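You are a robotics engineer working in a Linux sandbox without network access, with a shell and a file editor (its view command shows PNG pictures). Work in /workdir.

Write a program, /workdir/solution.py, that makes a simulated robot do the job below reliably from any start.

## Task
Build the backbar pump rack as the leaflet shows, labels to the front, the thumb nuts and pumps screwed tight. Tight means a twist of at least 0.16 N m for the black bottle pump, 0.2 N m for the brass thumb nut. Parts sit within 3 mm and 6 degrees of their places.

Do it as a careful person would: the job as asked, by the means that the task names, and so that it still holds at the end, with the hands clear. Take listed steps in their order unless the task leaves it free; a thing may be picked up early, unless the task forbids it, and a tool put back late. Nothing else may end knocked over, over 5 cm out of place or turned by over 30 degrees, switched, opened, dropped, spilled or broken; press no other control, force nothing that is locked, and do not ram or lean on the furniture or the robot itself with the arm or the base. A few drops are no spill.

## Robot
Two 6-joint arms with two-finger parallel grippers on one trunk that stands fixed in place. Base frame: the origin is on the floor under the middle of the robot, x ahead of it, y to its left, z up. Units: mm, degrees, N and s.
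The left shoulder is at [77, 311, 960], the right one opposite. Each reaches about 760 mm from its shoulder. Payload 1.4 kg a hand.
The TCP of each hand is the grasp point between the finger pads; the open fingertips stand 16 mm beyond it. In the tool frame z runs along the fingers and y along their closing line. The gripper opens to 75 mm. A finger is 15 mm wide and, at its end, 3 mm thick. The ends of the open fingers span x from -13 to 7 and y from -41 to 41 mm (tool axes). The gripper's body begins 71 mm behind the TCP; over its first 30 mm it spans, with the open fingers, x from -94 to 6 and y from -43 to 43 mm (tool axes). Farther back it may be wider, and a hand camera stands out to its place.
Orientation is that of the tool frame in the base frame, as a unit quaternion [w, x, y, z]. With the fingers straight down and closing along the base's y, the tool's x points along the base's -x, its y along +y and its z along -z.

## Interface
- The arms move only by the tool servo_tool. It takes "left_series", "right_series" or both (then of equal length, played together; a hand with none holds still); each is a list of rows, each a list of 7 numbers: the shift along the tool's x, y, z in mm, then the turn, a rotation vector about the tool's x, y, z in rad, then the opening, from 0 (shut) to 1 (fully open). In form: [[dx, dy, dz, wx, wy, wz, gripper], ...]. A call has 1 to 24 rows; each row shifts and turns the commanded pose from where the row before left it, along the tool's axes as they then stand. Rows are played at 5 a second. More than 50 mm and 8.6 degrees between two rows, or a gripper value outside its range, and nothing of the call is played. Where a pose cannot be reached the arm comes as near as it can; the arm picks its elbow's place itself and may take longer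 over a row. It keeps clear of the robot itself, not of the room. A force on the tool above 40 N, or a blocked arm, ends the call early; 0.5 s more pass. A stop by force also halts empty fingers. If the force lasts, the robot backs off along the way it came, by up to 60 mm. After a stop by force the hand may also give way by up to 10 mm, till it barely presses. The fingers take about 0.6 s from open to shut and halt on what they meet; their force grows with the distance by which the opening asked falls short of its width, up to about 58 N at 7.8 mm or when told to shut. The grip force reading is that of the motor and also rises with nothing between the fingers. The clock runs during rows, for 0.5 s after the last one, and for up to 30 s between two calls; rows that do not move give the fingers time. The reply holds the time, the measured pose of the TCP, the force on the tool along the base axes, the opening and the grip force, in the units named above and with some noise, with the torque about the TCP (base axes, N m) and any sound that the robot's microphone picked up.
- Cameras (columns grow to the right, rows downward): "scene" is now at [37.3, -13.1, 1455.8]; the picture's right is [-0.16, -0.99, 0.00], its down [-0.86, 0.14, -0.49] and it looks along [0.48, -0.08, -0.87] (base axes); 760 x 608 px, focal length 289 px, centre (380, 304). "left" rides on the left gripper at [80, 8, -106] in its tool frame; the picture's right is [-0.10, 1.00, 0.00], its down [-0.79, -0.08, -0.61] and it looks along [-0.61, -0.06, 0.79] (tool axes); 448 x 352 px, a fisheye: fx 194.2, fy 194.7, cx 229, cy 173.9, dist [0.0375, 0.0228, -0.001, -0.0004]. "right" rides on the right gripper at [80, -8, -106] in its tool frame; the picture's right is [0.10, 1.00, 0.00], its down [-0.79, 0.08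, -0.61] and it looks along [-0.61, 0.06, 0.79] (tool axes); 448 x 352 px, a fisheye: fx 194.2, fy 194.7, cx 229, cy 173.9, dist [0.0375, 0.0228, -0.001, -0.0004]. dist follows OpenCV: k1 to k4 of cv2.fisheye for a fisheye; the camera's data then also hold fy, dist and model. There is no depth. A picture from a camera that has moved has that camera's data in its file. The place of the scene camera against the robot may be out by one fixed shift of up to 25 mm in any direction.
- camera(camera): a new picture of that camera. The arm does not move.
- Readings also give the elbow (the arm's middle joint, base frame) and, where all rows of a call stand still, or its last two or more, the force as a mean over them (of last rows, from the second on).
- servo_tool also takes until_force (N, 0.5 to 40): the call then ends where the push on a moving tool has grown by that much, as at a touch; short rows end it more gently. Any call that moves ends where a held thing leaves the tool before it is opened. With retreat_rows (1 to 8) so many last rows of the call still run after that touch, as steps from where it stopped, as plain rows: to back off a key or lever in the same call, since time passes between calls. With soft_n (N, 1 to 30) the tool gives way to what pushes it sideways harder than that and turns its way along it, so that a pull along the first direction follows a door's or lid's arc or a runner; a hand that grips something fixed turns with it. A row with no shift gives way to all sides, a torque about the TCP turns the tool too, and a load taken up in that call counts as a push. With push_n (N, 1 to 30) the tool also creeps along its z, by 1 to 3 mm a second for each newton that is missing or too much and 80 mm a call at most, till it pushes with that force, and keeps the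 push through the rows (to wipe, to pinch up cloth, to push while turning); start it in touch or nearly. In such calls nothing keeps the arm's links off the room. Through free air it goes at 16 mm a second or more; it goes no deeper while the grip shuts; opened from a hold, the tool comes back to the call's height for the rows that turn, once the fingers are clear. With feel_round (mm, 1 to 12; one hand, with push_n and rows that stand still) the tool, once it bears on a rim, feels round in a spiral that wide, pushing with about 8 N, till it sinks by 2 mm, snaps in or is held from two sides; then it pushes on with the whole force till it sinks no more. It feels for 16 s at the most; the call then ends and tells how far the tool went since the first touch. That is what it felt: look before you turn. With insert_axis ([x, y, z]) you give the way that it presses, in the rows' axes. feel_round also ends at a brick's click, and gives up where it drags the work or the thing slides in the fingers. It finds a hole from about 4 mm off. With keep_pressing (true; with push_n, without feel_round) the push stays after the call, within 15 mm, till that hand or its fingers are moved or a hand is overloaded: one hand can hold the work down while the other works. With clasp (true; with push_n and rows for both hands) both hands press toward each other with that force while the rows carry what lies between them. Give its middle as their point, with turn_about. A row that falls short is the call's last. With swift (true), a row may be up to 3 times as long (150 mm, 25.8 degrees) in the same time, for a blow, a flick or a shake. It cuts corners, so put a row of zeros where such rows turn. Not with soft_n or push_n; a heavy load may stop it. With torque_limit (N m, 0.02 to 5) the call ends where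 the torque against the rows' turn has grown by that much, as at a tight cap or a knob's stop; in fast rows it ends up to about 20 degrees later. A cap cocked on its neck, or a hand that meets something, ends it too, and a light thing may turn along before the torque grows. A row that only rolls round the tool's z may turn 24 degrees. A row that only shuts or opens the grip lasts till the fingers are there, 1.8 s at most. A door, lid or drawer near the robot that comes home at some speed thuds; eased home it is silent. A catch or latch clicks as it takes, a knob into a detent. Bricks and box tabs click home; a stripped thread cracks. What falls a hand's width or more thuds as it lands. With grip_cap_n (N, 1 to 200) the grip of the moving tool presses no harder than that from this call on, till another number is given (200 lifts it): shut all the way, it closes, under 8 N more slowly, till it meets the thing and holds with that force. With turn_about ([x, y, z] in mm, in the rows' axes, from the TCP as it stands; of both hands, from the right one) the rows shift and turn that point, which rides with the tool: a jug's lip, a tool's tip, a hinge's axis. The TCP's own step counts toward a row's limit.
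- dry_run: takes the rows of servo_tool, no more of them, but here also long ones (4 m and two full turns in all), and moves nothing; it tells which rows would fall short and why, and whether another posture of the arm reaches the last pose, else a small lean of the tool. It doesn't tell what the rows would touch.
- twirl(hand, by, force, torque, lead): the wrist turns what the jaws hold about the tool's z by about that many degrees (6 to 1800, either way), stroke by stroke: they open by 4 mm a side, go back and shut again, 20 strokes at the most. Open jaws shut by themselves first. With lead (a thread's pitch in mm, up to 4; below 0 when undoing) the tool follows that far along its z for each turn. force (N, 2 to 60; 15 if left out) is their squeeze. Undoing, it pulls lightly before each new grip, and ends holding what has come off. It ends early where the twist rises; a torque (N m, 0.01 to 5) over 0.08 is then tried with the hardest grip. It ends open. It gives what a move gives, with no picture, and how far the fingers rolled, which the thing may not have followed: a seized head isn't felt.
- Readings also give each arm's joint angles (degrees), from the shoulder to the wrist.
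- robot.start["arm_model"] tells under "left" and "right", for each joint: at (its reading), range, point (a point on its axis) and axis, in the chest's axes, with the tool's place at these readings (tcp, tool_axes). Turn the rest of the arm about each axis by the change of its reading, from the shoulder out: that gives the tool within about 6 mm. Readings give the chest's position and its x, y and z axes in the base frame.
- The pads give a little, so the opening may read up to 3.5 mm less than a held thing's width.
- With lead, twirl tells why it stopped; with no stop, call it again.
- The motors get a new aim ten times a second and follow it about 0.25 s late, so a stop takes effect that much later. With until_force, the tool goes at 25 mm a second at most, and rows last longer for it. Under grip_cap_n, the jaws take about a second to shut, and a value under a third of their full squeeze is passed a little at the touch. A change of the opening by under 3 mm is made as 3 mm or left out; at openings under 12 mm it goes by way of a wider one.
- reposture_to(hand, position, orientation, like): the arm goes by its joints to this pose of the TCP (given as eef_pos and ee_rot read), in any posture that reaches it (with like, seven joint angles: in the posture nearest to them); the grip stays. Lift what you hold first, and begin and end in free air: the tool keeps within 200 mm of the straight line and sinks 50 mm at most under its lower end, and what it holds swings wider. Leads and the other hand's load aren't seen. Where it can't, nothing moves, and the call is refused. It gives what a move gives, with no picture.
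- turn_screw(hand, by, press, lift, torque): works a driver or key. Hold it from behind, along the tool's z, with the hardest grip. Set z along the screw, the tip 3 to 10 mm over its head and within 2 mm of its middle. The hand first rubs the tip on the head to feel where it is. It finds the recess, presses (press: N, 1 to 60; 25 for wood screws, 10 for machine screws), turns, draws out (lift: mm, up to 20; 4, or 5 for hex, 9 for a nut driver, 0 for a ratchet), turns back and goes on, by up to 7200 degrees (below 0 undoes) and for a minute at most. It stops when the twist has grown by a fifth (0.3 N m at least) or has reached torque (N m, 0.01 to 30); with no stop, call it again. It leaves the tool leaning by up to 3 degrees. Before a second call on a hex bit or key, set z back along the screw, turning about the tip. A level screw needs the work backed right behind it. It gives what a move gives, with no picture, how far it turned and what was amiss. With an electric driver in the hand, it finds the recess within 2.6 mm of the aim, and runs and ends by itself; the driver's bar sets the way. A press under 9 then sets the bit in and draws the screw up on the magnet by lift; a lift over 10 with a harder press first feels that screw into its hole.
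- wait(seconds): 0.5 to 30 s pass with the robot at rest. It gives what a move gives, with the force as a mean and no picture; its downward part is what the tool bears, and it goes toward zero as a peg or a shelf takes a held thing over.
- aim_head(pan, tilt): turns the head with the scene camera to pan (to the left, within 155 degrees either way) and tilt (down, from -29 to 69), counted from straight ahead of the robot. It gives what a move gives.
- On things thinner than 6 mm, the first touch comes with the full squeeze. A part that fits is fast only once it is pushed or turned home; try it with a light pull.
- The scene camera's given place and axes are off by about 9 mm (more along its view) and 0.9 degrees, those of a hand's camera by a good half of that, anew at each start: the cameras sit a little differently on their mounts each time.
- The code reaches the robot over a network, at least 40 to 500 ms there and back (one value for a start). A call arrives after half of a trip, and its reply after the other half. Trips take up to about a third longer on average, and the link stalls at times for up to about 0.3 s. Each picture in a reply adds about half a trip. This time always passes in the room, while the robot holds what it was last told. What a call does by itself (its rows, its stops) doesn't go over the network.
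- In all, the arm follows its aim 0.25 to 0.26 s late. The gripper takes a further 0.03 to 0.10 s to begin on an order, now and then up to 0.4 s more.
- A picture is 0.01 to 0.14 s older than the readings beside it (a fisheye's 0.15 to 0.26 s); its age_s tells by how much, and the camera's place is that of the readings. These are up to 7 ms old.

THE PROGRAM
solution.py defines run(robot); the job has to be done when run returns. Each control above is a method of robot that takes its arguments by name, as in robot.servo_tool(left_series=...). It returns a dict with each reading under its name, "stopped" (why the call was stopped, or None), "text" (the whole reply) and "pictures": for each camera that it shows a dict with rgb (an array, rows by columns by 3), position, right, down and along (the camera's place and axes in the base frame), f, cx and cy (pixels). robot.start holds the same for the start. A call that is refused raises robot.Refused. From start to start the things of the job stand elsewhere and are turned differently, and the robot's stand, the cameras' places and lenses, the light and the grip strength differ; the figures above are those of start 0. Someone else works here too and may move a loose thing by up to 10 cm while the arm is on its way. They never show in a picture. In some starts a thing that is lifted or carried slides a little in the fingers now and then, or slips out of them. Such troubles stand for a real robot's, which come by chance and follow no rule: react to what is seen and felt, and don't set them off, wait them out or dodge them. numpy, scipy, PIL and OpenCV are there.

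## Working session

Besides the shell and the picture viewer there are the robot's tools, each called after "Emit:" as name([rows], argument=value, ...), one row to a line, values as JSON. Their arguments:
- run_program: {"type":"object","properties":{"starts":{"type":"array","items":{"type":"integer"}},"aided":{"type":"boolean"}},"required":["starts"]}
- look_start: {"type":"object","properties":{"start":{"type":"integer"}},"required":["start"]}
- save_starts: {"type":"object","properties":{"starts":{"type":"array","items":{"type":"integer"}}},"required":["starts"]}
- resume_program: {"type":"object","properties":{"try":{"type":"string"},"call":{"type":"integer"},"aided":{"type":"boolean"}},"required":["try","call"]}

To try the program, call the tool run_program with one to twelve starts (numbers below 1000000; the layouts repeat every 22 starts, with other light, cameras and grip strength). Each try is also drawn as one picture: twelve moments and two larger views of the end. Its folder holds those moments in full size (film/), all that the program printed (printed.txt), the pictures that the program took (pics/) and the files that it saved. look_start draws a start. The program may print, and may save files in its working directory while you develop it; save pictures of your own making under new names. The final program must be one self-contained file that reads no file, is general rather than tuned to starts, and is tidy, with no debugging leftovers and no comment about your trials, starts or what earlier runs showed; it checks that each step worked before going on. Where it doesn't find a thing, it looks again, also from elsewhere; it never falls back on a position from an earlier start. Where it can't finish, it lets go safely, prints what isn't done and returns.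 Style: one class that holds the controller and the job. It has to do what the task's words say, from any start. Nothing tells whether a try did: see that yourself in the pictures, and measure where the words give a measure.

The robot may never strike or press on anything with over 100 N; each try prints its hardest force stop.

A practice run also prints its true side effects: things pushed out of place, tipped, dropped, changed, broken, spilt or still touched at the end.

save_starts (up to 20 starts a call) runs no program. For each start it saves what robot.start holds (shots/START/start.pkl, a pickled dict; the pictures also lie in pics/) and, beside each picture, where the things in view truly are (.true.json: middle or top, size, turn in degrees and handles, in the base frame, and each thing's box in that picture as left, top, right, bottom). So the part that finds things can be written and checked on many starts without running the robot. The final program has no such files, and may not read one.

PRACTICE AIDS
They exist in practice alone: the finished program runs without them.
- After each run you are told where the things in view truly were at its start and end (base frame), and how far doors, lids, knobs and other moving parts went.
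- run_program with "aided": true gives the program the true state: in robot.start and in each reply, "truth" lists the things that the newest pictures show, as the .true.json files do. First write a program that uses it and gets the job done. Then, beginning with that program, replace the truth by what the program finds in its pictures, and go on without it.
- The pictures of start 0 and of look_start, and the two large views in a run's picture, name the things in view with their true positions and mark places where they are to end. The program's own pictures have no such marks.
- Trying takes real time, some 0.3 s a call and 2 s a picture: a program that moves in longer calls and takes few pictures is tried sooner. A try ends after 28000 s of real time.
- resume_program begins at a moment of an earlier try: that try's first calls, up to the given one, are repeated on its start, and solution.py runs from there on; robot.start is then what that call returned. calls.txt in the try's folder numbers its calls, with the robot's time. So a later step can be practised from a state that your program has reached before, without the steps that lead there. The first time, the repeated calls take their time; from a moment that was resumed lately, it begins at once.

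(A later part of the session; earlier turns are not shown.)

```bash
cd /workdir && cat src/00*.py src/10_geometry.py src/50_control.py
```

```text
"""Builds the backbar pump rack with two soft arms.

The arms are calibrated from their own cameras, every part is located by fitting
its shape to the pictures, and every step is looked at again before the next.
Lengths are in mm and angles in degrees.
"""
import copy
import functools
import itertools

import cv2
import numpy as np
from scipy import ndimage, sparse
from scipy.spatial import ConvexHull
from scipy.spatial.transform import Rotation

# ------------------------------------------------------------------ poses

X, Y, Z = np.eye(3)


def unit(v):
    v = np.asarray(v, float)
    return v / (np.linalg.norm(v, axis=-1, keepdims=True) + 1e-12)


def wrap(angle, period=360):
    return (angle + period / 2) % period - period / 2


def shift(x=0.0, y=0.0, z=0.0):
    x, y, z = np.broadcast_arrays(x, y, z)
    pose = np.tile(np.eye(4), x.shape + (1, 1))
    pose[..., 0, 3], pose[..., 1, 3], pose[..., 2, 3] = x, y, z
    return pose


def turn(axis, angle):
    """Pose turned about the axis 0, 1 or 2; angle may be an array."""
    angle = np.radians(angle)
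    pose = np.tile(np.eye(4), np.shape(angle) + (1, 1))
    i, j = (axis + 1) % 3, (axis + 2) % 3
    pose[..., i, i] = pose[..., j, j] = np.cos(angle)
    pose[..., j, i], pose[..., i, j] = np.sin(angle), -np.sin(angle)
    return pose


def flat_pose(x, y, z, yaw=0.0):
    return shift(x, y, z) @ turn(2, yaw)


def inverse(pose):
    return np.linalg.inv(pose)


def apply(pose, points):
    return np.asarray(points, float) @ np.swapaxes(pose[..., :3, :3], -1, -2) + (
        pose[..., None, :3, 3] if np.ndim(points) > 1 else pose[..., :3, 3])


def from_twist(twist):
    pose = shift(*twist[:3])
    pose[:3, :3] = Rotation.from_rotvec(twist[3:], degrees=True).as_matrix()
    return pose


def to_twist(pose):
    return np.r_[pose[:3, 3], Rotation.from_matrix(pose[:3, :3]).as_rotvec(degrees=True)]


def yaw_of(pose):
    return np.degrees(np.arctan2(pose[1, 0], pose[0, 0]))


def lean_of(pose):
    return np.degrees(np.arccos(np.clip(pose[2, 2], -1, 1)))


def between(start, end, step, swing):
    """Poses along the straight way from start to end, without start."""
    twist = to_twist(inverse(start) @ end)
    count = int(np.ceil(max(np.linalg.norm(twist[:3]) / step, np.linalg.norm(twist[3:]) / swing, 1e-6)))
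    return np.array([start @ from_twist(twist * (i + 1) / count) for i in range(count)])


def pointing(azimuth, tilt):
    """Tool with a level closing line, its fingers tilted from straight down toward azimuth."""
    return turn(2, azimuth) @ turn(1, 180 - np.asarray(tilt, float))


# ------------------------------------------------------------------ arms

SIDE = {"left": 1, "right": -1}
JOINT_MIN = np.array([-148.0, -88, 2, -88, 2, -118])
JOINT_MAX = np.array([173.0, 118, 175, 88, 178, 118])
UPPER_ARM, FOREARM, WRIST, FLANGE = 264.0, (245.0, 60.0), 74.0, (166.3, -44.0)
FRICTION = np.array([0.28, 0.85, 0.65, 0.6, 0.5, 0.43])  # how far a joint trails its command
OPEN = 75.0
BACKLASH = np.array([0.12, 0.06, 0.03, 0.03, 0.08, 0.05])
FLEX = np.array([0.0, 0.045, 0.1, 0.4, 0.5, 0.3])  # degrees per N m
ERROR_SPREAD = np.r_[0.8, 0.4, 0.5, 2, 2, 3.5,  # the joints' zeros
                     0.6, 0.6, 0.6, 0.35, 0.35, 0.35,  # the camera's seat
                     7, 4, 4, 0.3, 0.6, 0.1]  # the shoulder's seat


def shoulder(hand):
    return np.array([60.0, 300.0 * SIDE[hand], 960.0])


def links(hand, joints):
    """Frames of the six joints and of the tool."""
    side, q = SIDE[hand], np.moveaxis(np.asarray(joints, float), -1, 0)
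    steps = (shift(*shoulder(hand)) @ turn(2, -side * q[0]),
             shift(20) @ turn(1, q[1]),
             shift(z=UPPER_ARM) @ turn(1, q[2] - 90),
             shift(FOREARM[0], 0, FOREARM[1]) @ turn(1, q[3]),
             shift(WRIST) @ turn(2, side * (q[4] - 90)),
             turn(0, -side * q[5]),
             shift(FLANGE[0], 0, FLANGE[1]) @ turn(1, 90))
    return list(itertools.accumulate(steps, np.matmul))


def forward(hand, joints):
    return links(hand, joints)[-1]


def solve_arm(hand, pose):
    """Joint angles for tool poses, and what is to spare of reach and joint ranges."""
    side, fore = SIDE[hand], np.hypot(*FOREARM)
    wrist = pose[..., :3, 3] - FLANGE[0] * pose[..., :3, 2] + FLANGE[1] * pose[..., :3, 0] - shoulder(hand)
    azimuth = np.degrees(np.arctan2(wrist[..., 1], wrist[..., 0]))
    local = turn(2, -azimuth) @ pose
    pitch = wrap(np.degrees(np.arctan2(-local[..., 2, 2], local[..., 0, 2])) - 90) + 90
    yaw = np.degrees(np.arcsin(np.clip(local[..., 1, 2], -1, 1)))
    out = np.hypot(wrist[..., 0], wrist[..., 1]) - 20 - WRIST * np.cos(np.radians(pitch))
    up = wrist[..., 2] + WRIST * np.sin(np.radians(pitch))
    span = np.hypot(out, up)

    def corner(a, b, c):
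        return np.degrees(np.arccos(np.clip((a * a + b * b - c * c) / (2 * a * b), -1, 1)))

    lift = np.degrees(np.arctan2(out, up)) - corner(UPPER_ARM, span, fore)
    elbow = 180 - corner(UPPER_ARM, fore, span) + np.degrees(np.arctan2(FOREARM[1], FOREARM[0]))
    rest = turn(2, -yaw) @ turn(1, -pitch) @ local
    roll = -side * np.degrees(np.arctan2(rest[..., 2, 1], rest[..., 1, 1]))
    joints = np.stack([-side * azimuth, lift, elbow, pitch - lift - elbow + 90, 90 + side * yaw, roll], -1)
    in_range = np.minimum(joints - JOINT_MIN, JOINT_MAX - joints).min(-1)
    return joints, np.minimum(UPPER_ARM + fore - span, 2 * in_range)


def jacobian(hand, joints, point):
    """Shift of a point that rides with the tool, and the tool's turn, per degree of each joint."""
    side, frames = SIDE[hand], links(hand, joints)
    axes = np.array([f[:3, :3] @ a for f, a in zip(frames, (-side * Z, Y, Y, Y, side * Z, -side * X))])
    arms = point - np.array([f[:3, 3] for f in frames[:6]])
    return np.r_[np.radians(np.cross(axes, arms).T), axes.T]


def sag(hand, joints):
    """How far the links bend under their own weight, joint by joint."""
    frames = links(hand, joints)
    masses = ((1.15, frames[2][:3, 3], 2), (0.9, frames[3][:3, 3], 3), (0.9, apply(frames[6], [-40, 0, -120]), 6))
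    torque = sum(-9.81e-3 * kg * np.degrees(jacobian(hand, joints, at)[2]) * (np.arange(6) < carried_by)
                 for kg, at, carried_by in masses)
    return FLEX * torque


# ------------------------------------------------------------------ the robot

TABLE_HEIGHT = 740.0
PARKED = np.array([-60.0, 0, 88, 80, 90, 0])
STANDOFF = 45.0
# Where each hand takes its first pictures: bearing from the rack's, distance, height, azimuth, tilt, roll.
TOUR = ((45, 250, 270, -15, 5, 0), (38, 370, 270, -50, 35, 20), (28, 460, 280, -50, 50, -15),
        (12, 445, 300, 10, 55, 25), (5, 340, 270, 35, 20, -20), (-14, 330, 260, 35, 10, 25),
        (-7, 490, 270, 55, 45, 0), (6, 510, 250, 0, 35, -25), (20, 330, 330, -20, 40, 0))


class Trouble(Exception):
    """A step that did not work; it may be tried again."""


class Friction:
    """Learns by how much an arm's joints trail their commands, and which way each last moved."""

    def __init__(self):
        self.band = np.c_[np.zeros(6), FRICTION]  # for each joint: middle and half width
        self.doubt = np.tile(np.diag([0.2, 0.12]) ** 2, (6, 1, 1))
        self.heading = np.zeros(6)

    def lead(self, heading):
        return self.band[:, 0] + heading * self.band[:, 1]

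    def forget(self, angle):
        self.doubt[:, 0, 0] += np.square(angle)

    def learn(self, trailing, moving, noise):
        for j in np.flatnonzero(moving):
            slope = np.array([1, np.sign(self.heading[j])])
            gain = self.doubt[j] @ slope / (slope @ self.doubt[j] @ slope + noise ** 2)
            self.band[j] += gain * np.clip(trailing[j] - slope @ self.band[j], -1, 1)
            self.doubt[j] -= np.outer(gain, slope @ self.doubt[j])


class RackBuilder:
    """Poses are in the rack's frame, with z = 0 on the table, once the survey has found the rack."""

    def __init__(self, robot):
        self.robot, self.reply = robot, robot.start
        self.aim = {hand: self.read_pose(hand) for hand in SIDE}
        self.opening = dict.fromkeys(SIDE, OPEN)
        self.base = {hand: shift(z=-TABLE_HEIGHT) for hand in SIDE}
        self.zeros = {hand: np.zeros(6) for hand in SIDE}
        self.mount = {hand: inverse(self.aim[hand]) @ View(robot.start["pictures"][hand]).pose for hand in SIDE}
        self.friction = {hand: Friction() for hand in SIDE}
        self.parts, self.held = {}, dict.fromkeys(SIDE)

    # -------------------------------------------------------------- where the hands are

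    def read_pose(self, hand):
        pose = shift(*self.reply[f"{hand}_eef_pos"])
        pose[:3, :3] = Rotation.from_quat(self.reply[f"{hand}_ee_rot"], scalar_first=True).as_matrix()
        return pose

    def gap(self, hand):
        return self.reply[f"{hand}_opening"]

    def read_joints(self, hand):
        return solve_arm(hand, self.read_pose(hand))[0]

    def trailing(self, hand):
        return solve_arm(hand, self.aim[hand])[0] - self.read_joints(hand)

    def link_angles(self, hand):
        """Joint readings with bending and backlash added, but without the errors of the joints' zeros."""
        joints = self.read_joints(hand)
        return joints + sag(hand, joints) - BACKLASH * self.friction[hand].heading

    def joints(self, hand):
        return self.link_angles(hand) + self.zeros[hand]

    def tool(self, hand, joints=None):
        return self.base[hand] @ forward(hand, self.joints(hand) if joints is None else joints)

    def reach(self, hand, poses):
        """Joint angles for poses of the tool, and how much the arm has to spare there."""
        joints, spare = solve_arm(hand, inverse(self.base[hand]) @ poses)
        read = joints - self.zeros[hand]
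        return joints, np.minimum(spare, 2 * np.minimum(read - JOINT_MIN, JOINT_MAX - read).min(-1))

    def look(self, hand):
        view = View(self.robot.camera(camera=hand)["pictures"][hand], hand)
        view.joints, view.opening, view.mount = self.link_angles(hand), self.gap(hand), self.mount[hand]
        view.pose = self.tool(hand) @ view.mount
        return view

    # -------------------------------------------------------------- moving

    def play(self, hand, aims, openings=None, **options):
        """Sends commanded poses, one a row, with the opening in mm for each."""
        openings = np.broadcast_to(self.opening[hand] if openings is None else openings, len(aims))
        rows = []
        for aim, opening in zip(aims, openings):
            for pose in between(self.aim[hand], aim, 48, 8.3):
                twist = to_twist(inverse(self.aim[hand]) @ pose)
                rows.append(np.r_[twist[:3], np.radians(twist[3:]), np.clip(opening / OPEN, 0, 1)].tolist())
                self.aim[hand] = pose
        for i in range(0, len(rows), 24):
            self.reply = self.robot.servo_tool(**{f"{hand}_series": rows[i:i + 24]}, **options)
            self.opening[hand] = OPEN * rows[i:i + 24][-1][6]
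            if self.reply["stopped"]:
                self.aim[hand] = self.read_pose(hand)
                raise Trouble(f"the {hand} arm stopped: {self.reply['stopped']}")

    def drive(self, hand, path, free=True, **options):
        """Takes the joints along a path of true angles, each led by its friction; free says that nothing is touched."""
        friction, first, read = self.friction[hand], self.joints(hand), self.read_joints(hand)
        side = np.clip((self.trailing(hand) - friction.band[:, 0]) / friction.band[:, 1], -1, 1)
        heading, aims = friction.heading, []
        for joints, step in zip(path, np.diff(np.r_[[first], path], axis=0)):
            side, heading = (np.clip(state + step / 0.12, -1, 1) for state in (side, heading))
            aims.append(forward(hand, joints - self.zeros[hand] - sag(hand, joints) + BACKLASH * heading + friction.lead(side)))
        self.play(hand, aims, **options)
        moved, span = self.read_joints(hand) - read, np.ptp(np.r_[[first], path], axis=0)
        friction.heading = np.where(span > 1, heading, np.clip(friction.heading + moved / 0.15, -1, 1))
        friction.forget(0.05 + 0.004 * span.max())
        if free:
            moving = (np.abs(friction.heading) == 1) & (side * friction.heading > 0.9) & ((span > 1) | (np.abs(moved) > 0.15))
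            friction.learn(self.trailing(hand), moving, 0.2)

    def follow(self, hand, poses, **options):
        joints, spare = self.reach(hand, np.asarray(poses))
        if spare.min() < -1:
            raise Trouble(f"the {hand} arm can't reach that far")
        self.drive(hand, joints, **options)

    def resync(self, hand):
        """Makes the arm's command known again."""
        pose = forward(hand, self.read_joints(hand) + self.friction[hand].band[:, 0])
        quaternion = Rotation.from_matrix(pose[:3, :3]).as_quat(scalar_first=True)
        self.reply = self.robot.reposture_to(hand=hand, position=pose[:3, 3].tolist(), orientation=quaternion.tolist())
        self.aim[hand] = pose

    def glide(self, hand, goal, step=12, **options):
        self.follow(hand, between(self.tool(hand), goal, step, 6), **options)

    def swing(self, hand, joints):
        """Goes by the joints, through air that is known to be free."""
        start = self.joints(hand)
        count = int(np.abs(joints - start).max() / 4.5) + 2
        self.drive(hand, np.linspace(start, joints, count)[1:])

    def settle(self, hand, goal, point=(0, 0, 0), within=(0.6, 0.6, 0.8), angle=0.8, tries=8, relax=0.6):
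        """Nudges joints until a point of the tool (tool frame) is at its goal; tells whether it is."""
        scale, friction = 1 / np.r_[within, np.broadcast_to(angle, 3)], self.friction[hand]
        for attempt in range(tries + 1):
            joints, read, lag = self.joints(hand), self.read_joints(hand), self.trailing(hand)
            now = self.tool(hand, joints)
            miss = scale * np.r_[apply(goal, point) - apply(now, point), to_twist(goal @ inverse(now))[3:]]
            if np.abs(miss).max() < 1 or attempt == tries:
                break
            slope = np.kron(np.eye(2), self.base[hand][:3, :3]) @ jacobian(hand, joints, apply(forward(hand, joints), point))
            step = self.cheapest_step(scale[:, None] * slope, miss, np.where(np.abs(friction.heading) > 0.6, np.sign(friction.heading), 0))
            way, middle = np.sign(step), friction.band[:, 0]
            edge = way * np.maximum(way * lag, way * friction.lead(way))
            lead = np.where(way == 0, middle + 0.5 * (lag - middle), edge + step + BACKLASH * np.abs(way) * (way - friction.heading))
            self.play(hand, [forward(hand, read + middle + relax * (lag - middle))] * (relax < 1) + [forward(hand, read + lead)])
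            moved = self.read_joints(hand) - read
            friction.heading = np.clip(friction.heading + moved / 0.15, -1, 1)
            friction.forget(0.05)
            friction.learn(self.trailing(hand), (way * moved > 0.08) & (way * friction.heading > 0), 0.15)
            self.say("  nudge", step, moved, lag)
        return np.abs(miss).max() < 1

    @staticmethod
    def cheapest_step(slope, miss, loaded):
        """The joint step that best makes up for miss; a joint that has to turn back is the less sure."""
        best, lever = (np.inf, None), np.linalg.norm(slope, axis=0)
        for used in itertools.product((False, True), repeat=6):
            part, step = slope[:, used], np.zeros(6)
            step[list(used)] = np.linalg.solve(part.T @ part + 0.3 * np.eye(sum(used)), part.T @ miss)
            doubt = np.where(np.sign(step) == loaded, 0.03, 0.13) * lever * used
            cost = np.sum((miss - slope @ step) ** 2) + np.sum(doubt ** 2)
            if any(used) and cost < best[0]:
                best = cost, step
        return best[1]

    def set_opening(self, hand, opening, **options):
        self.play(hand, [self.aim[hand]], opening, **options)

    # -------------------------------------------------------------- keeping clear

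    def obstacles(self, hand, without=()):
        other = next(h for h in SIDE if h != hand)
        away = list(without) + [self.held[hand] and self.held[hand].name]
        return ([part for name, part in self.parts.items() if name not in away]
                + [Part("other hand", gripper_shape(round(self.gap(other)), 20), self.tool(other))])

    def riding(self, hand, opening=None):
        """The gripper and what it holds, in the tool's frame."""
        opening = max(self.gap(hand), self.opening[hand]) if opening is None else opening
        return [Part("gripper", gripper_shape(round(opening), 4), np.eye(4))] + [p for p in [self.held[hand]] if p]

    def arm_gap(self, hand, joints, obstacles):
        """The gap between the obstacles and the forearm with the link that follows it."""
        elbow, knee, wrist = (apply(self.base[hand], frame[:3, 3]) for frame in links(hand, joints)[2:5])
        points = np.r_[np.linspace(elbow, knee, 6)[2:], np.linspace(knee, wrist, 3)[1:]]
        return depth_in(points, np.concatenate([p.planes() for p in obstacles])) - 42

    def detours(self, hand, pose):
        """Joint angles for the pose and for poses above it, drawn back toward the shoulder."""
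        back = unit((apply(self.base[hand], shoulder(hand)) - pose[:3, 3]) * [1, 1, 0])
        found = [self.reach(hand, pose)[0]]
        for lift, pull in ((30, 0), (70, 0), (120, 0), (170, 0), (30, 50), (80, 60), (140, 60), (200, 70), (150, 140), (260, 150)):
            joints, spare = self.reach(hand, shift(*(lift * Z + pull * back)) @ pose @ turn(1, np.array([0, -8, -16])))
            found += list(joints[spare > 3][:1])
        return found

    def travel(self, hand, goal):
        """Takes the hand to a pose by the shortest way found that keeps clear of everything."""
        moving, obstacles, start = self.riding(hand), self.obstacles(hand), self.tool(hand)
        ends = np.array([start, goal])
        room = clearance(moving, ends, obstacles)
        stops = self.detours(hand, start), self.detours(hand, goal)

        def length(a, b):
            return np.abs(b - a) @ [9, 8, 7, 3.5, 3, 2] / 1.8

        @functools.cache
        def leg(a, b):
            a, b = stops[a[0]][a[1]], stops[b[0]][b[1]]
            path = np.linspace(a, b, int(length(a, b) / 9) + 2)[1:]
            poses = self.tool(hand, path)
            apart = np.linalg.norm(poses[:, None, :3, 3] - ends[:, :3, 3], axis=2)
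            gaps = clearance(moving, poses, obstacles)
            return path, gaps, np.min(gaps - np.minimum(18, np.min(room - 1.5 + 0.25 * apart, 1)))

        routes = sorted(itertools.product(range(len(stops[0])), range(len(stops[1]))), key=lambda r: sum(
            map(length, (stops[0][0], stops[0][r[0]], stops[1][r[1]]), (stops[0][r[0]], stops[1][r[1]], stops[1][0]))))
        best, margin = None, -12
        for i, j in routes:
            legs = [((0, 0), (0, i)), ((1, j), (1, 0)), ((0, i), (1, j))]
            if all(leg(*pair)[2] > margin for pair in legs):
                best, margin = [leg(*legs[k]) for k in (0, 2, 1)], min(leg(*pair)[2] for pair in legs)
                if margin >= 0:
                    break
        if best is None or min(b[1].min() for b in best) < min(1, room.min() - 2):
            raise Trouble(f"no free way for the {hand} hand")
        path, gaps = (np.concatenate([b[k] for b in best]) for k in (0, 1))
        path, gaps = np.r_[[stops[0][0]], path], np.r_[room[0], gaps]
        strides = np.r_[0, np.maximum(length(path[:-1], path[1:]), 1e-3)]
        covered = np.cumsum(strides)
        speed = np.minimum(np.clip(1.6 * ndimage.minimum_filter1d(gaps, 3), 10, 40), 10 + np.minimum(covered, covered[-1] - covered))
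        clock = np.cumsum(strides / speed)
        ticks = np.linspace(0, clock[-1], int(clock[-1]) + 2)[1:]
        self.drive(hand, np.transpose([np.interp(ticks, clock, column) for column in path.T]))

    def park(self, hand):
        self.travel(hand, self.tool(hand, PARKED))

    # -------------------------------------------------------------- calibration

    def camera_pose(self, hand, link_angles, errors):
        seat = shift(*shoulder(hand)) @ from_twist(errors[12:]) @ shift(*-shoulder(hand))
        return self.base[hand] @ seat @ forward(hand, link_angles + errors[:6]) @ self.mount[hand] @ from_twist(errors[6:12])

    def find_mount(self, hand, views):
        """Seats the camera on its gripper by the outline of the fingers, which all views share."""
        steady = copy.copy(views[0])
        steady.rgb = np.percentile([view.rgb for view in views], 60, axis=0).astype(np.uint8)
        steady.pose, steady.mount = self.mount[hand], None
        fingers = Part("fingers", finger_outline(), np.eye(4))
        share = fit([([steady], shift(*steady.pose[:3, 3]), [5, 4, 5, 0.4, 0.4, 0.4])], [fingers], [steady])[0]
        if share[0] < 0.5:
            raise Trouble(f"the {hand} camera doesn't see its fingers")
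        self.mount[hand] = steady.pose
        for view in views:
            view.pose, view.mount = self.tool(hand, view.joints) @ steady.pose, steady.pose

    def calibrate(self, views):
        """Finds the errors of the joints' zeros and of the seats from features that the pictures share."""
        features = [find_features(view, ndimage.binary_erosion(view.open_sight(), iterations=3)) for view in views]
        matches = {(i, j): match_features(features[i][1], features[j][1])
                   for i, j in itertools.combinations(range(len(views)), 2)
                   if views[i].pose[:3, 2] @ views[j].pose[:3, 2] > 0.5}
        count, own = len(views), {"left": slice(0, 18), "right": slice(18, 36)}
        spread = np.r_[ERROR_SPREAD, ERROR_SPREAD, np.tile([0.3, 0.3, 0.3, 0.06, 0.06, 0.06], count)]
        state = np.zeros(len(spread))
        for tolerance in (0.12, 0.05, 0.015, 0.006):
            points, *sightings = landmarks(views, [f[0] for f in features], matches, tolerance)
            if len(points) < 100:
                raise Trouble("the hand cameras see too little to calibrate the arms")
            for _ in range(6):
                slope = np.c_[np.zeros((6 * count, 36)), np.eye(6 * count)]
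                for i, view in enumerate(views):
                    first, *nudged = (self.camera_pose(view.hand, view.joints, state[own[view.hand]] + nudge)
                                      for nudge in np.r_[np.zeros((1, 18)), 0.01 * np.eye(18)])
                    slope[6 * i:6 * i + 6, own[view.hand]] = np.transpose([to_twist(inverse(first) @ p) for p in nudged]) / 0.01
                normal, pull, follow, self.error = reduce_bundle(views, points, *sightings)
                step = np.linalg.solve(slope.T @ normal @ slope + np.diag(spread ** -2), slope.T @ pull - state / spread ** 2)
                state, points = state + step, follow(slope @ step)
                for view, twist in zip(views, state[36:].reshape(-1, 6)):
                    view.pose = self.camera_pose(view.hand, view.joints, state[own[view.hand]]) @ from_twist(twist)
        for hand in SIDE:
            errors = state[own[hand]]
            self.base[hand] = self.base[hand] @ shift(*shoulder(hand)) @ from_twist(errors[12:]) @ shift(*-shoulder(hand))
            self.zeros[hand], self.mount[hand] = errors[:6], self.mount[hand] @ from_twist(errors[6:12])
        self.state, self.points = state, len(points)

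    def take_tour(self, hand):
        """Pictures of the table from high above it, in many postures."""
        middle = apply(self.base[hand], shoulder(hand)) * [1, 1, 0]
        toward, side, views = np.degrees(np.arctan2(-middle[1], -middle[0])), SIDE[hand], []
        for bearing, distance, height, azimuth, tilt, roll in TOUR:
            pose = shift(*middle) @ turn(2, toward + side * bearing) @ shift(distance, 0, height)
            self.swing(hand, self.reach(hand, pose @ pointing(side * azimuth, tilt) @ turn(2, roll))[0])
            views.append(self.look(hand))
        self.swing(hand, PARKED)
        return views
cat: 'src/00*.py': No such file or directory
```

```bash
cd /workdir && cat src/45_grips.py src/60_survey.py src/70_handling.py
```

```text
# ------------------------------------------------------------------ how parts are handled

TOE = np.array([6.5, 0, 15.5])  # the lowest corner of a tilted finger
TILTS, ROUND = np.arange(15, 86, 5.0), np.arange(-180, 180, 7.5)


class Handling:
    """The grips for a kind of part, and the heights by which it is taken and put.

    A hold is a point of the part (x, y, z) for the fingers' lowest corner, the azimuths of the tool,
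    the part's width there and a penalty. lift takes the part clear of where it lies, depth is the
    way from the first touch to its seat, and play is how much wider than the part the fingers open.
    """

    def __init__(self, holds, lift, depth, force, play=16, past=3.0):
        self.lift, self.depth, self.force, self.play = lift, depth, force, play
        rows = np.array([(*point, azimuth, tilt, width, penalty)
                         for point, azimuths, width, penalty in holds for azimuth in azimuths for tilt in TILTS])
        x, y, z, azimuth, tilt, self.widths, penalty = rows.T
        self.grips = flat_pose(x, y, z, azimuth) @ shift(past) @ pointing(0, tilt) @ shift(*-TOE)
        self.penalties = penalty + np.abs(tilt - 45) / 15


HANDLING = {
    "bottle": Handling([((0, 0, 102.5), ROUND, 23, 0)], 30, BLOCK_TOP - BASE_TOP, 45, play=22, past=6),
    "keeper": Handling([((0, y, -2.5), (-90, 90), 40, abs(y) / 25) for y in np.arange(-120, 121, 12)],
                       25, BASE_TOP + NECK_TOP - POST_TOP, 50),
    "nut": Handling([((0, 0, 2.5), ROUND, 25.5, 0)], 25, STUD_TOP - POST_TOP - PLATE, 20),
    "pump": Handling([((0, 0, 4), ROUND, 32, 0)], TUBE + 12, TUBE + 16, 30, past=4),
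    "pan": Handling([((0, side * 98.5, 5), (0, 180), 2.5, 3) for side in (-1, 1)]
                    + [((side * 23.2, y, 5), (-90, 90), 2.5, abs(y) / 40) for side in (-1, 1) for y in (-60, -30, 0, 30, 60)]
                    + [((0, y, 5), (-90, 90), 49, abs(y) / 40 - 2) for y in (-70, -40, 0, 40, 70)], 25, 9, 40, play=9),
    "grate": Handling([((0, 0, 13), ROUND, 12.4, 0)], 25, 14, 40),
    "tag": Handling([((0, 0, 21), (0,), 50, 0), ((0, 0, 21), (-90, 90), 5, 0)], 25, RAIL_TOP - BASE_TOP, 25, play=12),
}


def kind_of(name):
    return next(kind for kind in HANDLING if kind in name)


    # -------------------------------------------------------------- finding things

    def reframe(self, pose, views):
        """Makes a pose the origin."""
        for hand in SIDE:
            self.base[hand] = inverse(pose) @ self.base[hand]
        for thing in list(views) + list(self.parts.values()):
            thing.pose = inverse(pose) @ thing.pose

    def others(self, *names):
        return [part for name, part in self.parts.items() if name not in names]

    def find(self, name, views, height=0.0, middle=(40, 0), reach=(280, 440), yaws=None):
        """Looks for a part that stands upright at a height, wherever no other part is."""
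        shape, others = SHAPES[name.rstrip(" 123")], self.others(name)
        length, width = np.ptp(shape.skin, axis=0)[[1, 0]]
        yaws = np.arange(0, 180, 4 if length > 100 else 15 if length > 1.5 * width else 22.5) if yaws is None else yaws
        known = [part for part in others if part.shape.colour]
        best, most = None, 0
        for score, pose in guesses(views, shape, height, known, middle, reach, yaws):
            part = Part(name, shape, pose)
            (share,), (count,), _ = fit([([part], pose, [3, 3, 1, 0, 0, 2 + 400 / length])], [part], views, others)
            core = apply(part.pose, template(shape)[0])
            free = all(depth_in(core, other.planes()) > -1 for other in known)
            if free and score > 0.08 and share > 0.18 and score * share > most:
                best, most = part, score * share
        if best is None:
            raise Trouble(f"the {name} is not in sight")
        self.parts[name] = best
        self.say("found", name, most, to_twist(best.pose))
        best.pose = flat_pose(*best.pose[:3, 3], wrap(yaw_of(best.pose), 180))
        if "bottle" in name or "pump" in name:
            self.find_turn(best, views, np.arange(0, 180 if "bottle" in name else 360, 22.5))
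        return best

    def find_turn(self, part, views, turns):
        """Tries turns of a part about its axis, for its label or its nozzle, and keeps the best."""
        trials = [Part(part.name, part.shape, pose) for pose in part.pose @ turn(2, turns)]
        spread, others = [1, 1, 0.5, 0, 0, turns[1] / 3], self.others(part.name)
        fits = [fit([([trial], trial.pose, spread)], [trial], views, others, 2) for trial in trials]
        score = [count[0] * share[0] for share, count, _ in fits]
        part.pose = trials[np.argmax(score)].pose

    def scene_view(self):
        view = View(self.robot.camera(camera="scene")["pictures"]["scene"])
        view.pose = self.base["left"] @ view.pose
        return view

    def set_support(self, name, carried, views):
        """Puts the stand or the holder under the row of three that it carries."""
        row = np.array([self.parts[n].pose[:2, 3] for n in carried])
        along = np.linalg.svd(row - row.mean(0))[2][0]
        pose = flat_pose(*row.mean(0), 0, wrap(np.degrees(np.arctan2(along[1], along[0])) - 90 * (name == "holder"), 180))
        self.parts[name] = Part(name, SHAPES[name], pose)

    def survey(self):
        for hand in SIDE:
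            self.swing(hand, PARKED)
        scene = self.scene_view()
        score, pose = guesses([scene], SHAPES["rack"], 0, [], (500, 0), (300, 600), np.arange(-60, 61, 5), 1, 6)[0]
        self.reframe(pose, [])
        tours = {hand: self.take_tour(hand) for hand in SIDE}
        for hand in SIDE:
            self.find_mount(hand, tours[hand])
        views = tours["left"] + tours["right"]
        self.calibrate(views)
        self.find_all(views)

    def find_all(self, views):
        rack = Part("rack", SHAPES["rack"], guesses(views, SHAPES["rack"], 0, [], (0, 0), (70, 70), np.arange(-12, 13, 2), 1)[0][1])
        for spread in ([5, 5, 7, 0.5, 0.7, 1.5], [1, 1, 1, 0.5, 0.5, 0.5]):
            share = fit([([rack], rack.pose, spread)], [rack], views)[0][0]
        self.say("rack", share)
        if share < 0.4:
            raise Trouble("the rack is not in sight")
        self.parts = {"rack": rack}
        self.reframe(rack.pose, views)
        self.parts["table"] = Part("table", SHAPES["table"], shift(z=TABLE_SKIN))
        self.find("leaflet", views, 0, (150, 0), (60, 120), np.arange(-12, 13, 3))
        pumps, tags = [f"pump {n}" for n in (1, 2, 3)], [f"{colour} tag" for colour in COLOURS]
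        for name in pumps:
            self.find(name, views, STAND_TOP, yaws=np.arange(0, 360, 45))
        self.set_support("stand", pumps, views)
        for colour in COLOURS:
            self.find(f"{colour} bottle", views, yaws=np.arange(0, 90, 22.5))
        keeper = self.find("keeper", views, REST_TOP)
        self.parts["rest"] = Part("rest", SHAPES["rest"], keeper.pose @ shift(z=-REST_TOP))
        for name in ("pan", "grate"):
            self.find(name, views)
        for name in tags:
            self.find(name, views, HOLDER_FLOOR)
        self.set_support("holder", tags, views)
        holder = self.parts["holder"]
        fit([([holder], holder.pose, [2, 2, 0.5, 0, 0, 1.5])], [holder], views, self.others("holder"))
        for name in tags:
            slot = np.round(apply(inverse(holder.pose), self.parts[name].pose[:3, 3])[1] / PITCH)
            self.parts[name].pose = holder.pose @ shift(0, slot * PITCH, HOLDER_FLOOR)
        for name in ("nut 1", "nut 2"):
            self.find(name, views, yaws=[0])
        for name, part in self.parts.items():
            if name not in ("table", "rest", "rack", *tags):
                fit([([part], part.pose, [1.5, 1.5, 1, 0, 0, 2])], [part], views, self.others(name))

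    def say(self, *words):
        pass

    # -------------------------------------------------------------- taking and putting

    def plan(self, name, goals, hands=SIDE, start=None):
        """The best hand, grip and goal by which a part gets from where it is to one of the goals."""
        part, how = self.parts[name], HANDLING[kind_of(name)]
        start = part.pose if start is None else start
        options = []
        for hand, goal in itertools.product(hands, goals):
            take, put = start @ how.grips, goal @ how.grips
            poses = np.stack([take, take @ shift(z=-STANDOFF), shift(z=how.lift) @ take,
                              put, put @ shift(z=-30), shift(z=how.depth + 8) @ put], 1)
            joints, spare = self.reach(hand, poses)
            ease = np.minimum(spare.min(1), 30) / 4 - how.penalties - lean_of(goal) / 3 - np.abs(joints[..., 4] - 90).max(1) ** 3 / 1e5
            options += [(ease[i], hand, goal, i, poses[i], joints[i]) for i in np.flatnonzero(spare.min(1) > 2)]
        best, top = None, -np.inf
        others = self.others(name)
        for ease, hand, goal, i, poses, joints in sorted(options, key=lambda o: -o[0]):
            if ease + 10 <= top:
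                break
            opening = round(how.widths[i] + how.play)
            gripper, held = Part("gripper", gripper_shape(opening, 2), np.eye(4)), Part(name, part.shape, inverse(how.grips[i]))
            room = min(10, *clearance([gripper], shift(z=7) @ poses, others), *(self.arm_gap(hand, q, others) for q in joints[[0, 3]]))
            if room < 1 or ease + room <= top:
                continue
            if min(*clearance([gripper], poses[[0, 1, 3, 4]], others), *clearance([gripper], [np.eye(4)], [held], floor=False)) > 0.5:
                best, top = (hand, how.grips[i], how.widths[i], goal), ease + room
                self.report = (round(top, 1), round(room, 1), self.reach(hand, poses)[1].min().round())
        if best is None:
            raise Trouble(f"no grip takes the {name} to its place")
        return best

    def use(self, hand):
        """Parks the other hand, out of this one's way."""
        for other in SIDE:
            if other != hand and np.abs(self.joints(other) - PARKED).max() > 6:
                self.park(other)

    def refit(self, hand, name, spread=(2, 2, 1, 0, 0, 2)):
        """Looks at a part from where the hand is; tells whether it is still about where it was."""
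        part, view = self.parts[name], self.look(hand)
        trial = Part(name, part.shape, part.pose)
        (share,), (count,), doubt = fit([([trial], trial.pose, spread)], [trial], [view], self.others(name))
        self.say("refit", name, share, count, to_twist(inverse(part.pose) @ trial.pose), doubt[:3])
        if share > 0.3 and count > 8:
            part.pose = trial.pose
        return share > 0.3 and count > 8

    def close(self, hand, width, force):
        self.set_opening(hand, 0, grip_cap_n=force)
        self.say("closed", self.gap(hand), self.reply[f"{hand}_finger_force"])
        return width - 4.5 < self.gap(hand) < width + 3

    def take(self, name, goals):
        """Picks a part up by a grip that suits one of the goals; gives the hand and that goal."""
        part, how = self.parts[name], HANDLING[kind_of(name)]
        hand, grip, width, goal = self.plan(name, goals)
        self.say("plan", name, hand, self.report, yaw_of(part.pose @ grip @ turn(2, 180)), 180 - lean_of(grip))
        self.use(hand)
        self.opening[hand] = width + how.play
        self.travel(hand, part.pose @ grip @ shift(z=-STANDOFF))
        for distance in (14, 0):
            if not self.refit(hand, name):
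                raise Trouble(f"the {name} is not where it was")
            self.glide(hand, part.pose @ grip @ shift(z=-distance), 8)
        self.say("before settle", (self.tool(hand) - part.pose @ grip)[:3, 3])
        self.settle(hand, part.pose @ grip, within=(1.5, 1.5, 1.0), angle=1.2, tries=4)
        self.say("after settle", (self.tool(hand) - part.pose @ grip)[:3, 3])
        before = self.tool(hand)
        if not self.close(hand, width, how.force):
            raise Trouble(f"the fingers missed the {name}")
        self.held[hand] = Part(name, part.shape, inverse(before) @ part.pose)
        del self.parts[name]
        self.glide(hand, shift(z=how.lift) @ self.tool(hand), 8)
        self.say("lifted", (self.tool(hand) - before)[:3, 3], self.trailing(hand))
        self.check_grip(hand, self.look(hand))
        return hand, goal

    def check_grip(self, hand, view, spread=(1.5, 0.8, 1.5, 0.7, 2.5, 1)):
        """Sees how the held part sits in the fingers."""
        held, tool = self.held[hand], view.pose @ inverse(view.mount)
        trial = Part(held.name, held.shape, tool @ held.pose)
        (share,), (count,), doubt = fit([([trial], tool, spread)], [trial], [view], self.others())
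        self.say("in hand", held.name, share, count, to_twist(inverse(tool) @ trial.pose @ inverse(held.pose)), doubt, self.gap(hand))
        if share < 0.3:
            raise Trouble(f"the {held.name} is not in the fingers as it was")
        held.pose = inverse(tool) @ trial.pose

    def locate(self, hand, view, site):
        """Corrects where the hand is by the parts at its place of work."""
        held, before = self.held[hand], view.pose
        carried = [Part(held.name, held.shape, self.tool(hand) @ held.pose)] if held else []
        parts = [self.parts[name] for name in site]
        share, count, doubt = fit([([view], shift(*before[:3, 3]), (1.2, 1.2, 1.2, 0.25, 0.25, 0.25))], parts, [view], self.others(*site) + carried)
        self.say("located", share, count, (view.pose @ inverse(before) @ self.tool(hand) - self.tool(hand))[:3, 3], doubt)
        self.base[hand] = view.pose @ inverse(before) @ self.base[hand]

    def carried(self, hand):
        return self.tool(hand) @ self.held[hand].pose

    def move_part(self, hand, pose, step=3):
        self.glide(hand, pose @ inverse(self.held[hand].pose), step)

    def hover(self, hand, goal, site, within):
        """Brings the held part to a pose just over its place."""
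        held = self.held[hand]
        for _ in range(3):
            view = self.look(hand)
            self.check_grip(hand, view)
            self.locate(hand, view, site)
            miss = to_twist(inverse(goal) @ self.carried(hand))
            self.say("seen", miss)
            if np.hypot(*miss[:2]) < within + 0.3 and abs(miss[2]) < 2.5:
                break
            if np.linalg.norm(miss[:3]) > 5:
                self.move_part(hand, goal, 4)
                self.say("glided", to_twist(inverse(goal) @ self.carried(hand)), self.trailing(hand))
            done = self.settle(hand, goal @ inverse(held.pose), held.pose[:3, 3], (within, within, 2), tries=5)
            self.say("settled", done, to_twist(inverse(goal) @ self.carried(hand)), self.trailing(hand))

    def lower(self, hand, goal, depth):
        """Lowers the held part through the mouth of its place; tells whether it went in."""
        for height in sorted({max(depth - 8, -2), -2}, reverse=True):
            self.move_part(hand, shift(z=height) @ goal, 2.5)
            miss = to_twist(inverse(goal) @ self.carried(hand))
            self.say("lowered", height, miss, self.trailing(hand))
            if miss[2] > min(height + 6, depth - 2.5):
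                return False
        return True

    def let_go(self, hand, opening):
        held = self.held[hand]
        self.parts[held.name], self.held[hand] = Part(held.name, held.shape, self.carried(hand)), None
        self.set_opening(hand, opening)
        self.glide(hand, self.tool(hand) @ shift(z=-30), 8)

    def put(self, name, goals, site):
        how = HANDLING[kind_of(name)]
        hand, goal = self.take(name, goals)
        self.travel(hand, shift(z=how.depth + 14) @ goal @ inverse(self.held[hand].pose))
        for attempt in range(4):
            self.hover(hand, shift(z=how.depth + 5) @ goal, site, 0.8)
            self.mark(f"{name} hover {attempt}", hand=hand, goal=goal)
            if self.lower(hand, goal, how.depth):
                break
            self.move_part(hand, shift(z=how.depth + 8) @ goal)
        else:
            raise Trouble(f"the {name} doesn't go in")
        self.let_go(hand, self.gap(hand) + how.play)
        self.parts[name].pose = flat_pose(*goals[0][:3, 3], yaw_of(goal))
        self.refit(hand, name, (1.5, 1.5, 2, 1, 1, 1.5))

    # -------------------------------------------------------------- screwing

    def sweep(self, name, seat, hands=SIDE):
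        """The hand and the grips, from first to last, of the widest clockwise stroke round a seat."""
        how, others = HANDLING[kind_of(name)], self.others(name)
        gripper = Part("gripper", gripper_shape(round(how.widths[0] + how.play), 3), np.eye(4))
        best = (0, None, None)
        for hand, row in itertools.product(hands, range(2, len(TILTS))):
            poses = seat @ how.grips[row::len(TILTS)][::-1]
            joints, spare = self.reach(hand, np.stack([poses, shift(z=15) @ poses], 1))
            good = (spare.min(1) > 6) & (np.abs(joints[:, 0, 4] - 90) < 68)
            if good.sum() > best[0]:
                good[good] = clearance([gripper], shift(z=3) @ poses[good], others) > 2.5
                good[good] = [self.arm_gap(hand, q, others) > 3 for q in joints[good, 0]]
                runs = ndimage.label(good)[0]
                run = runs == np.argmax(np.bincount(runs, good))
                if good.any() and min(run.sum(), 19) > best[0]:
                    best = (min(run.sum(), 19), hand, inverse(seat) @ poses[run][max(run.sum() - 19, 0) // 2:][:19])
        if best[0] < 4:
            raise Trouble(f"no room to turn the {name}")
        return best[1:]

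    def mark(self, name, **values):
        pass
```

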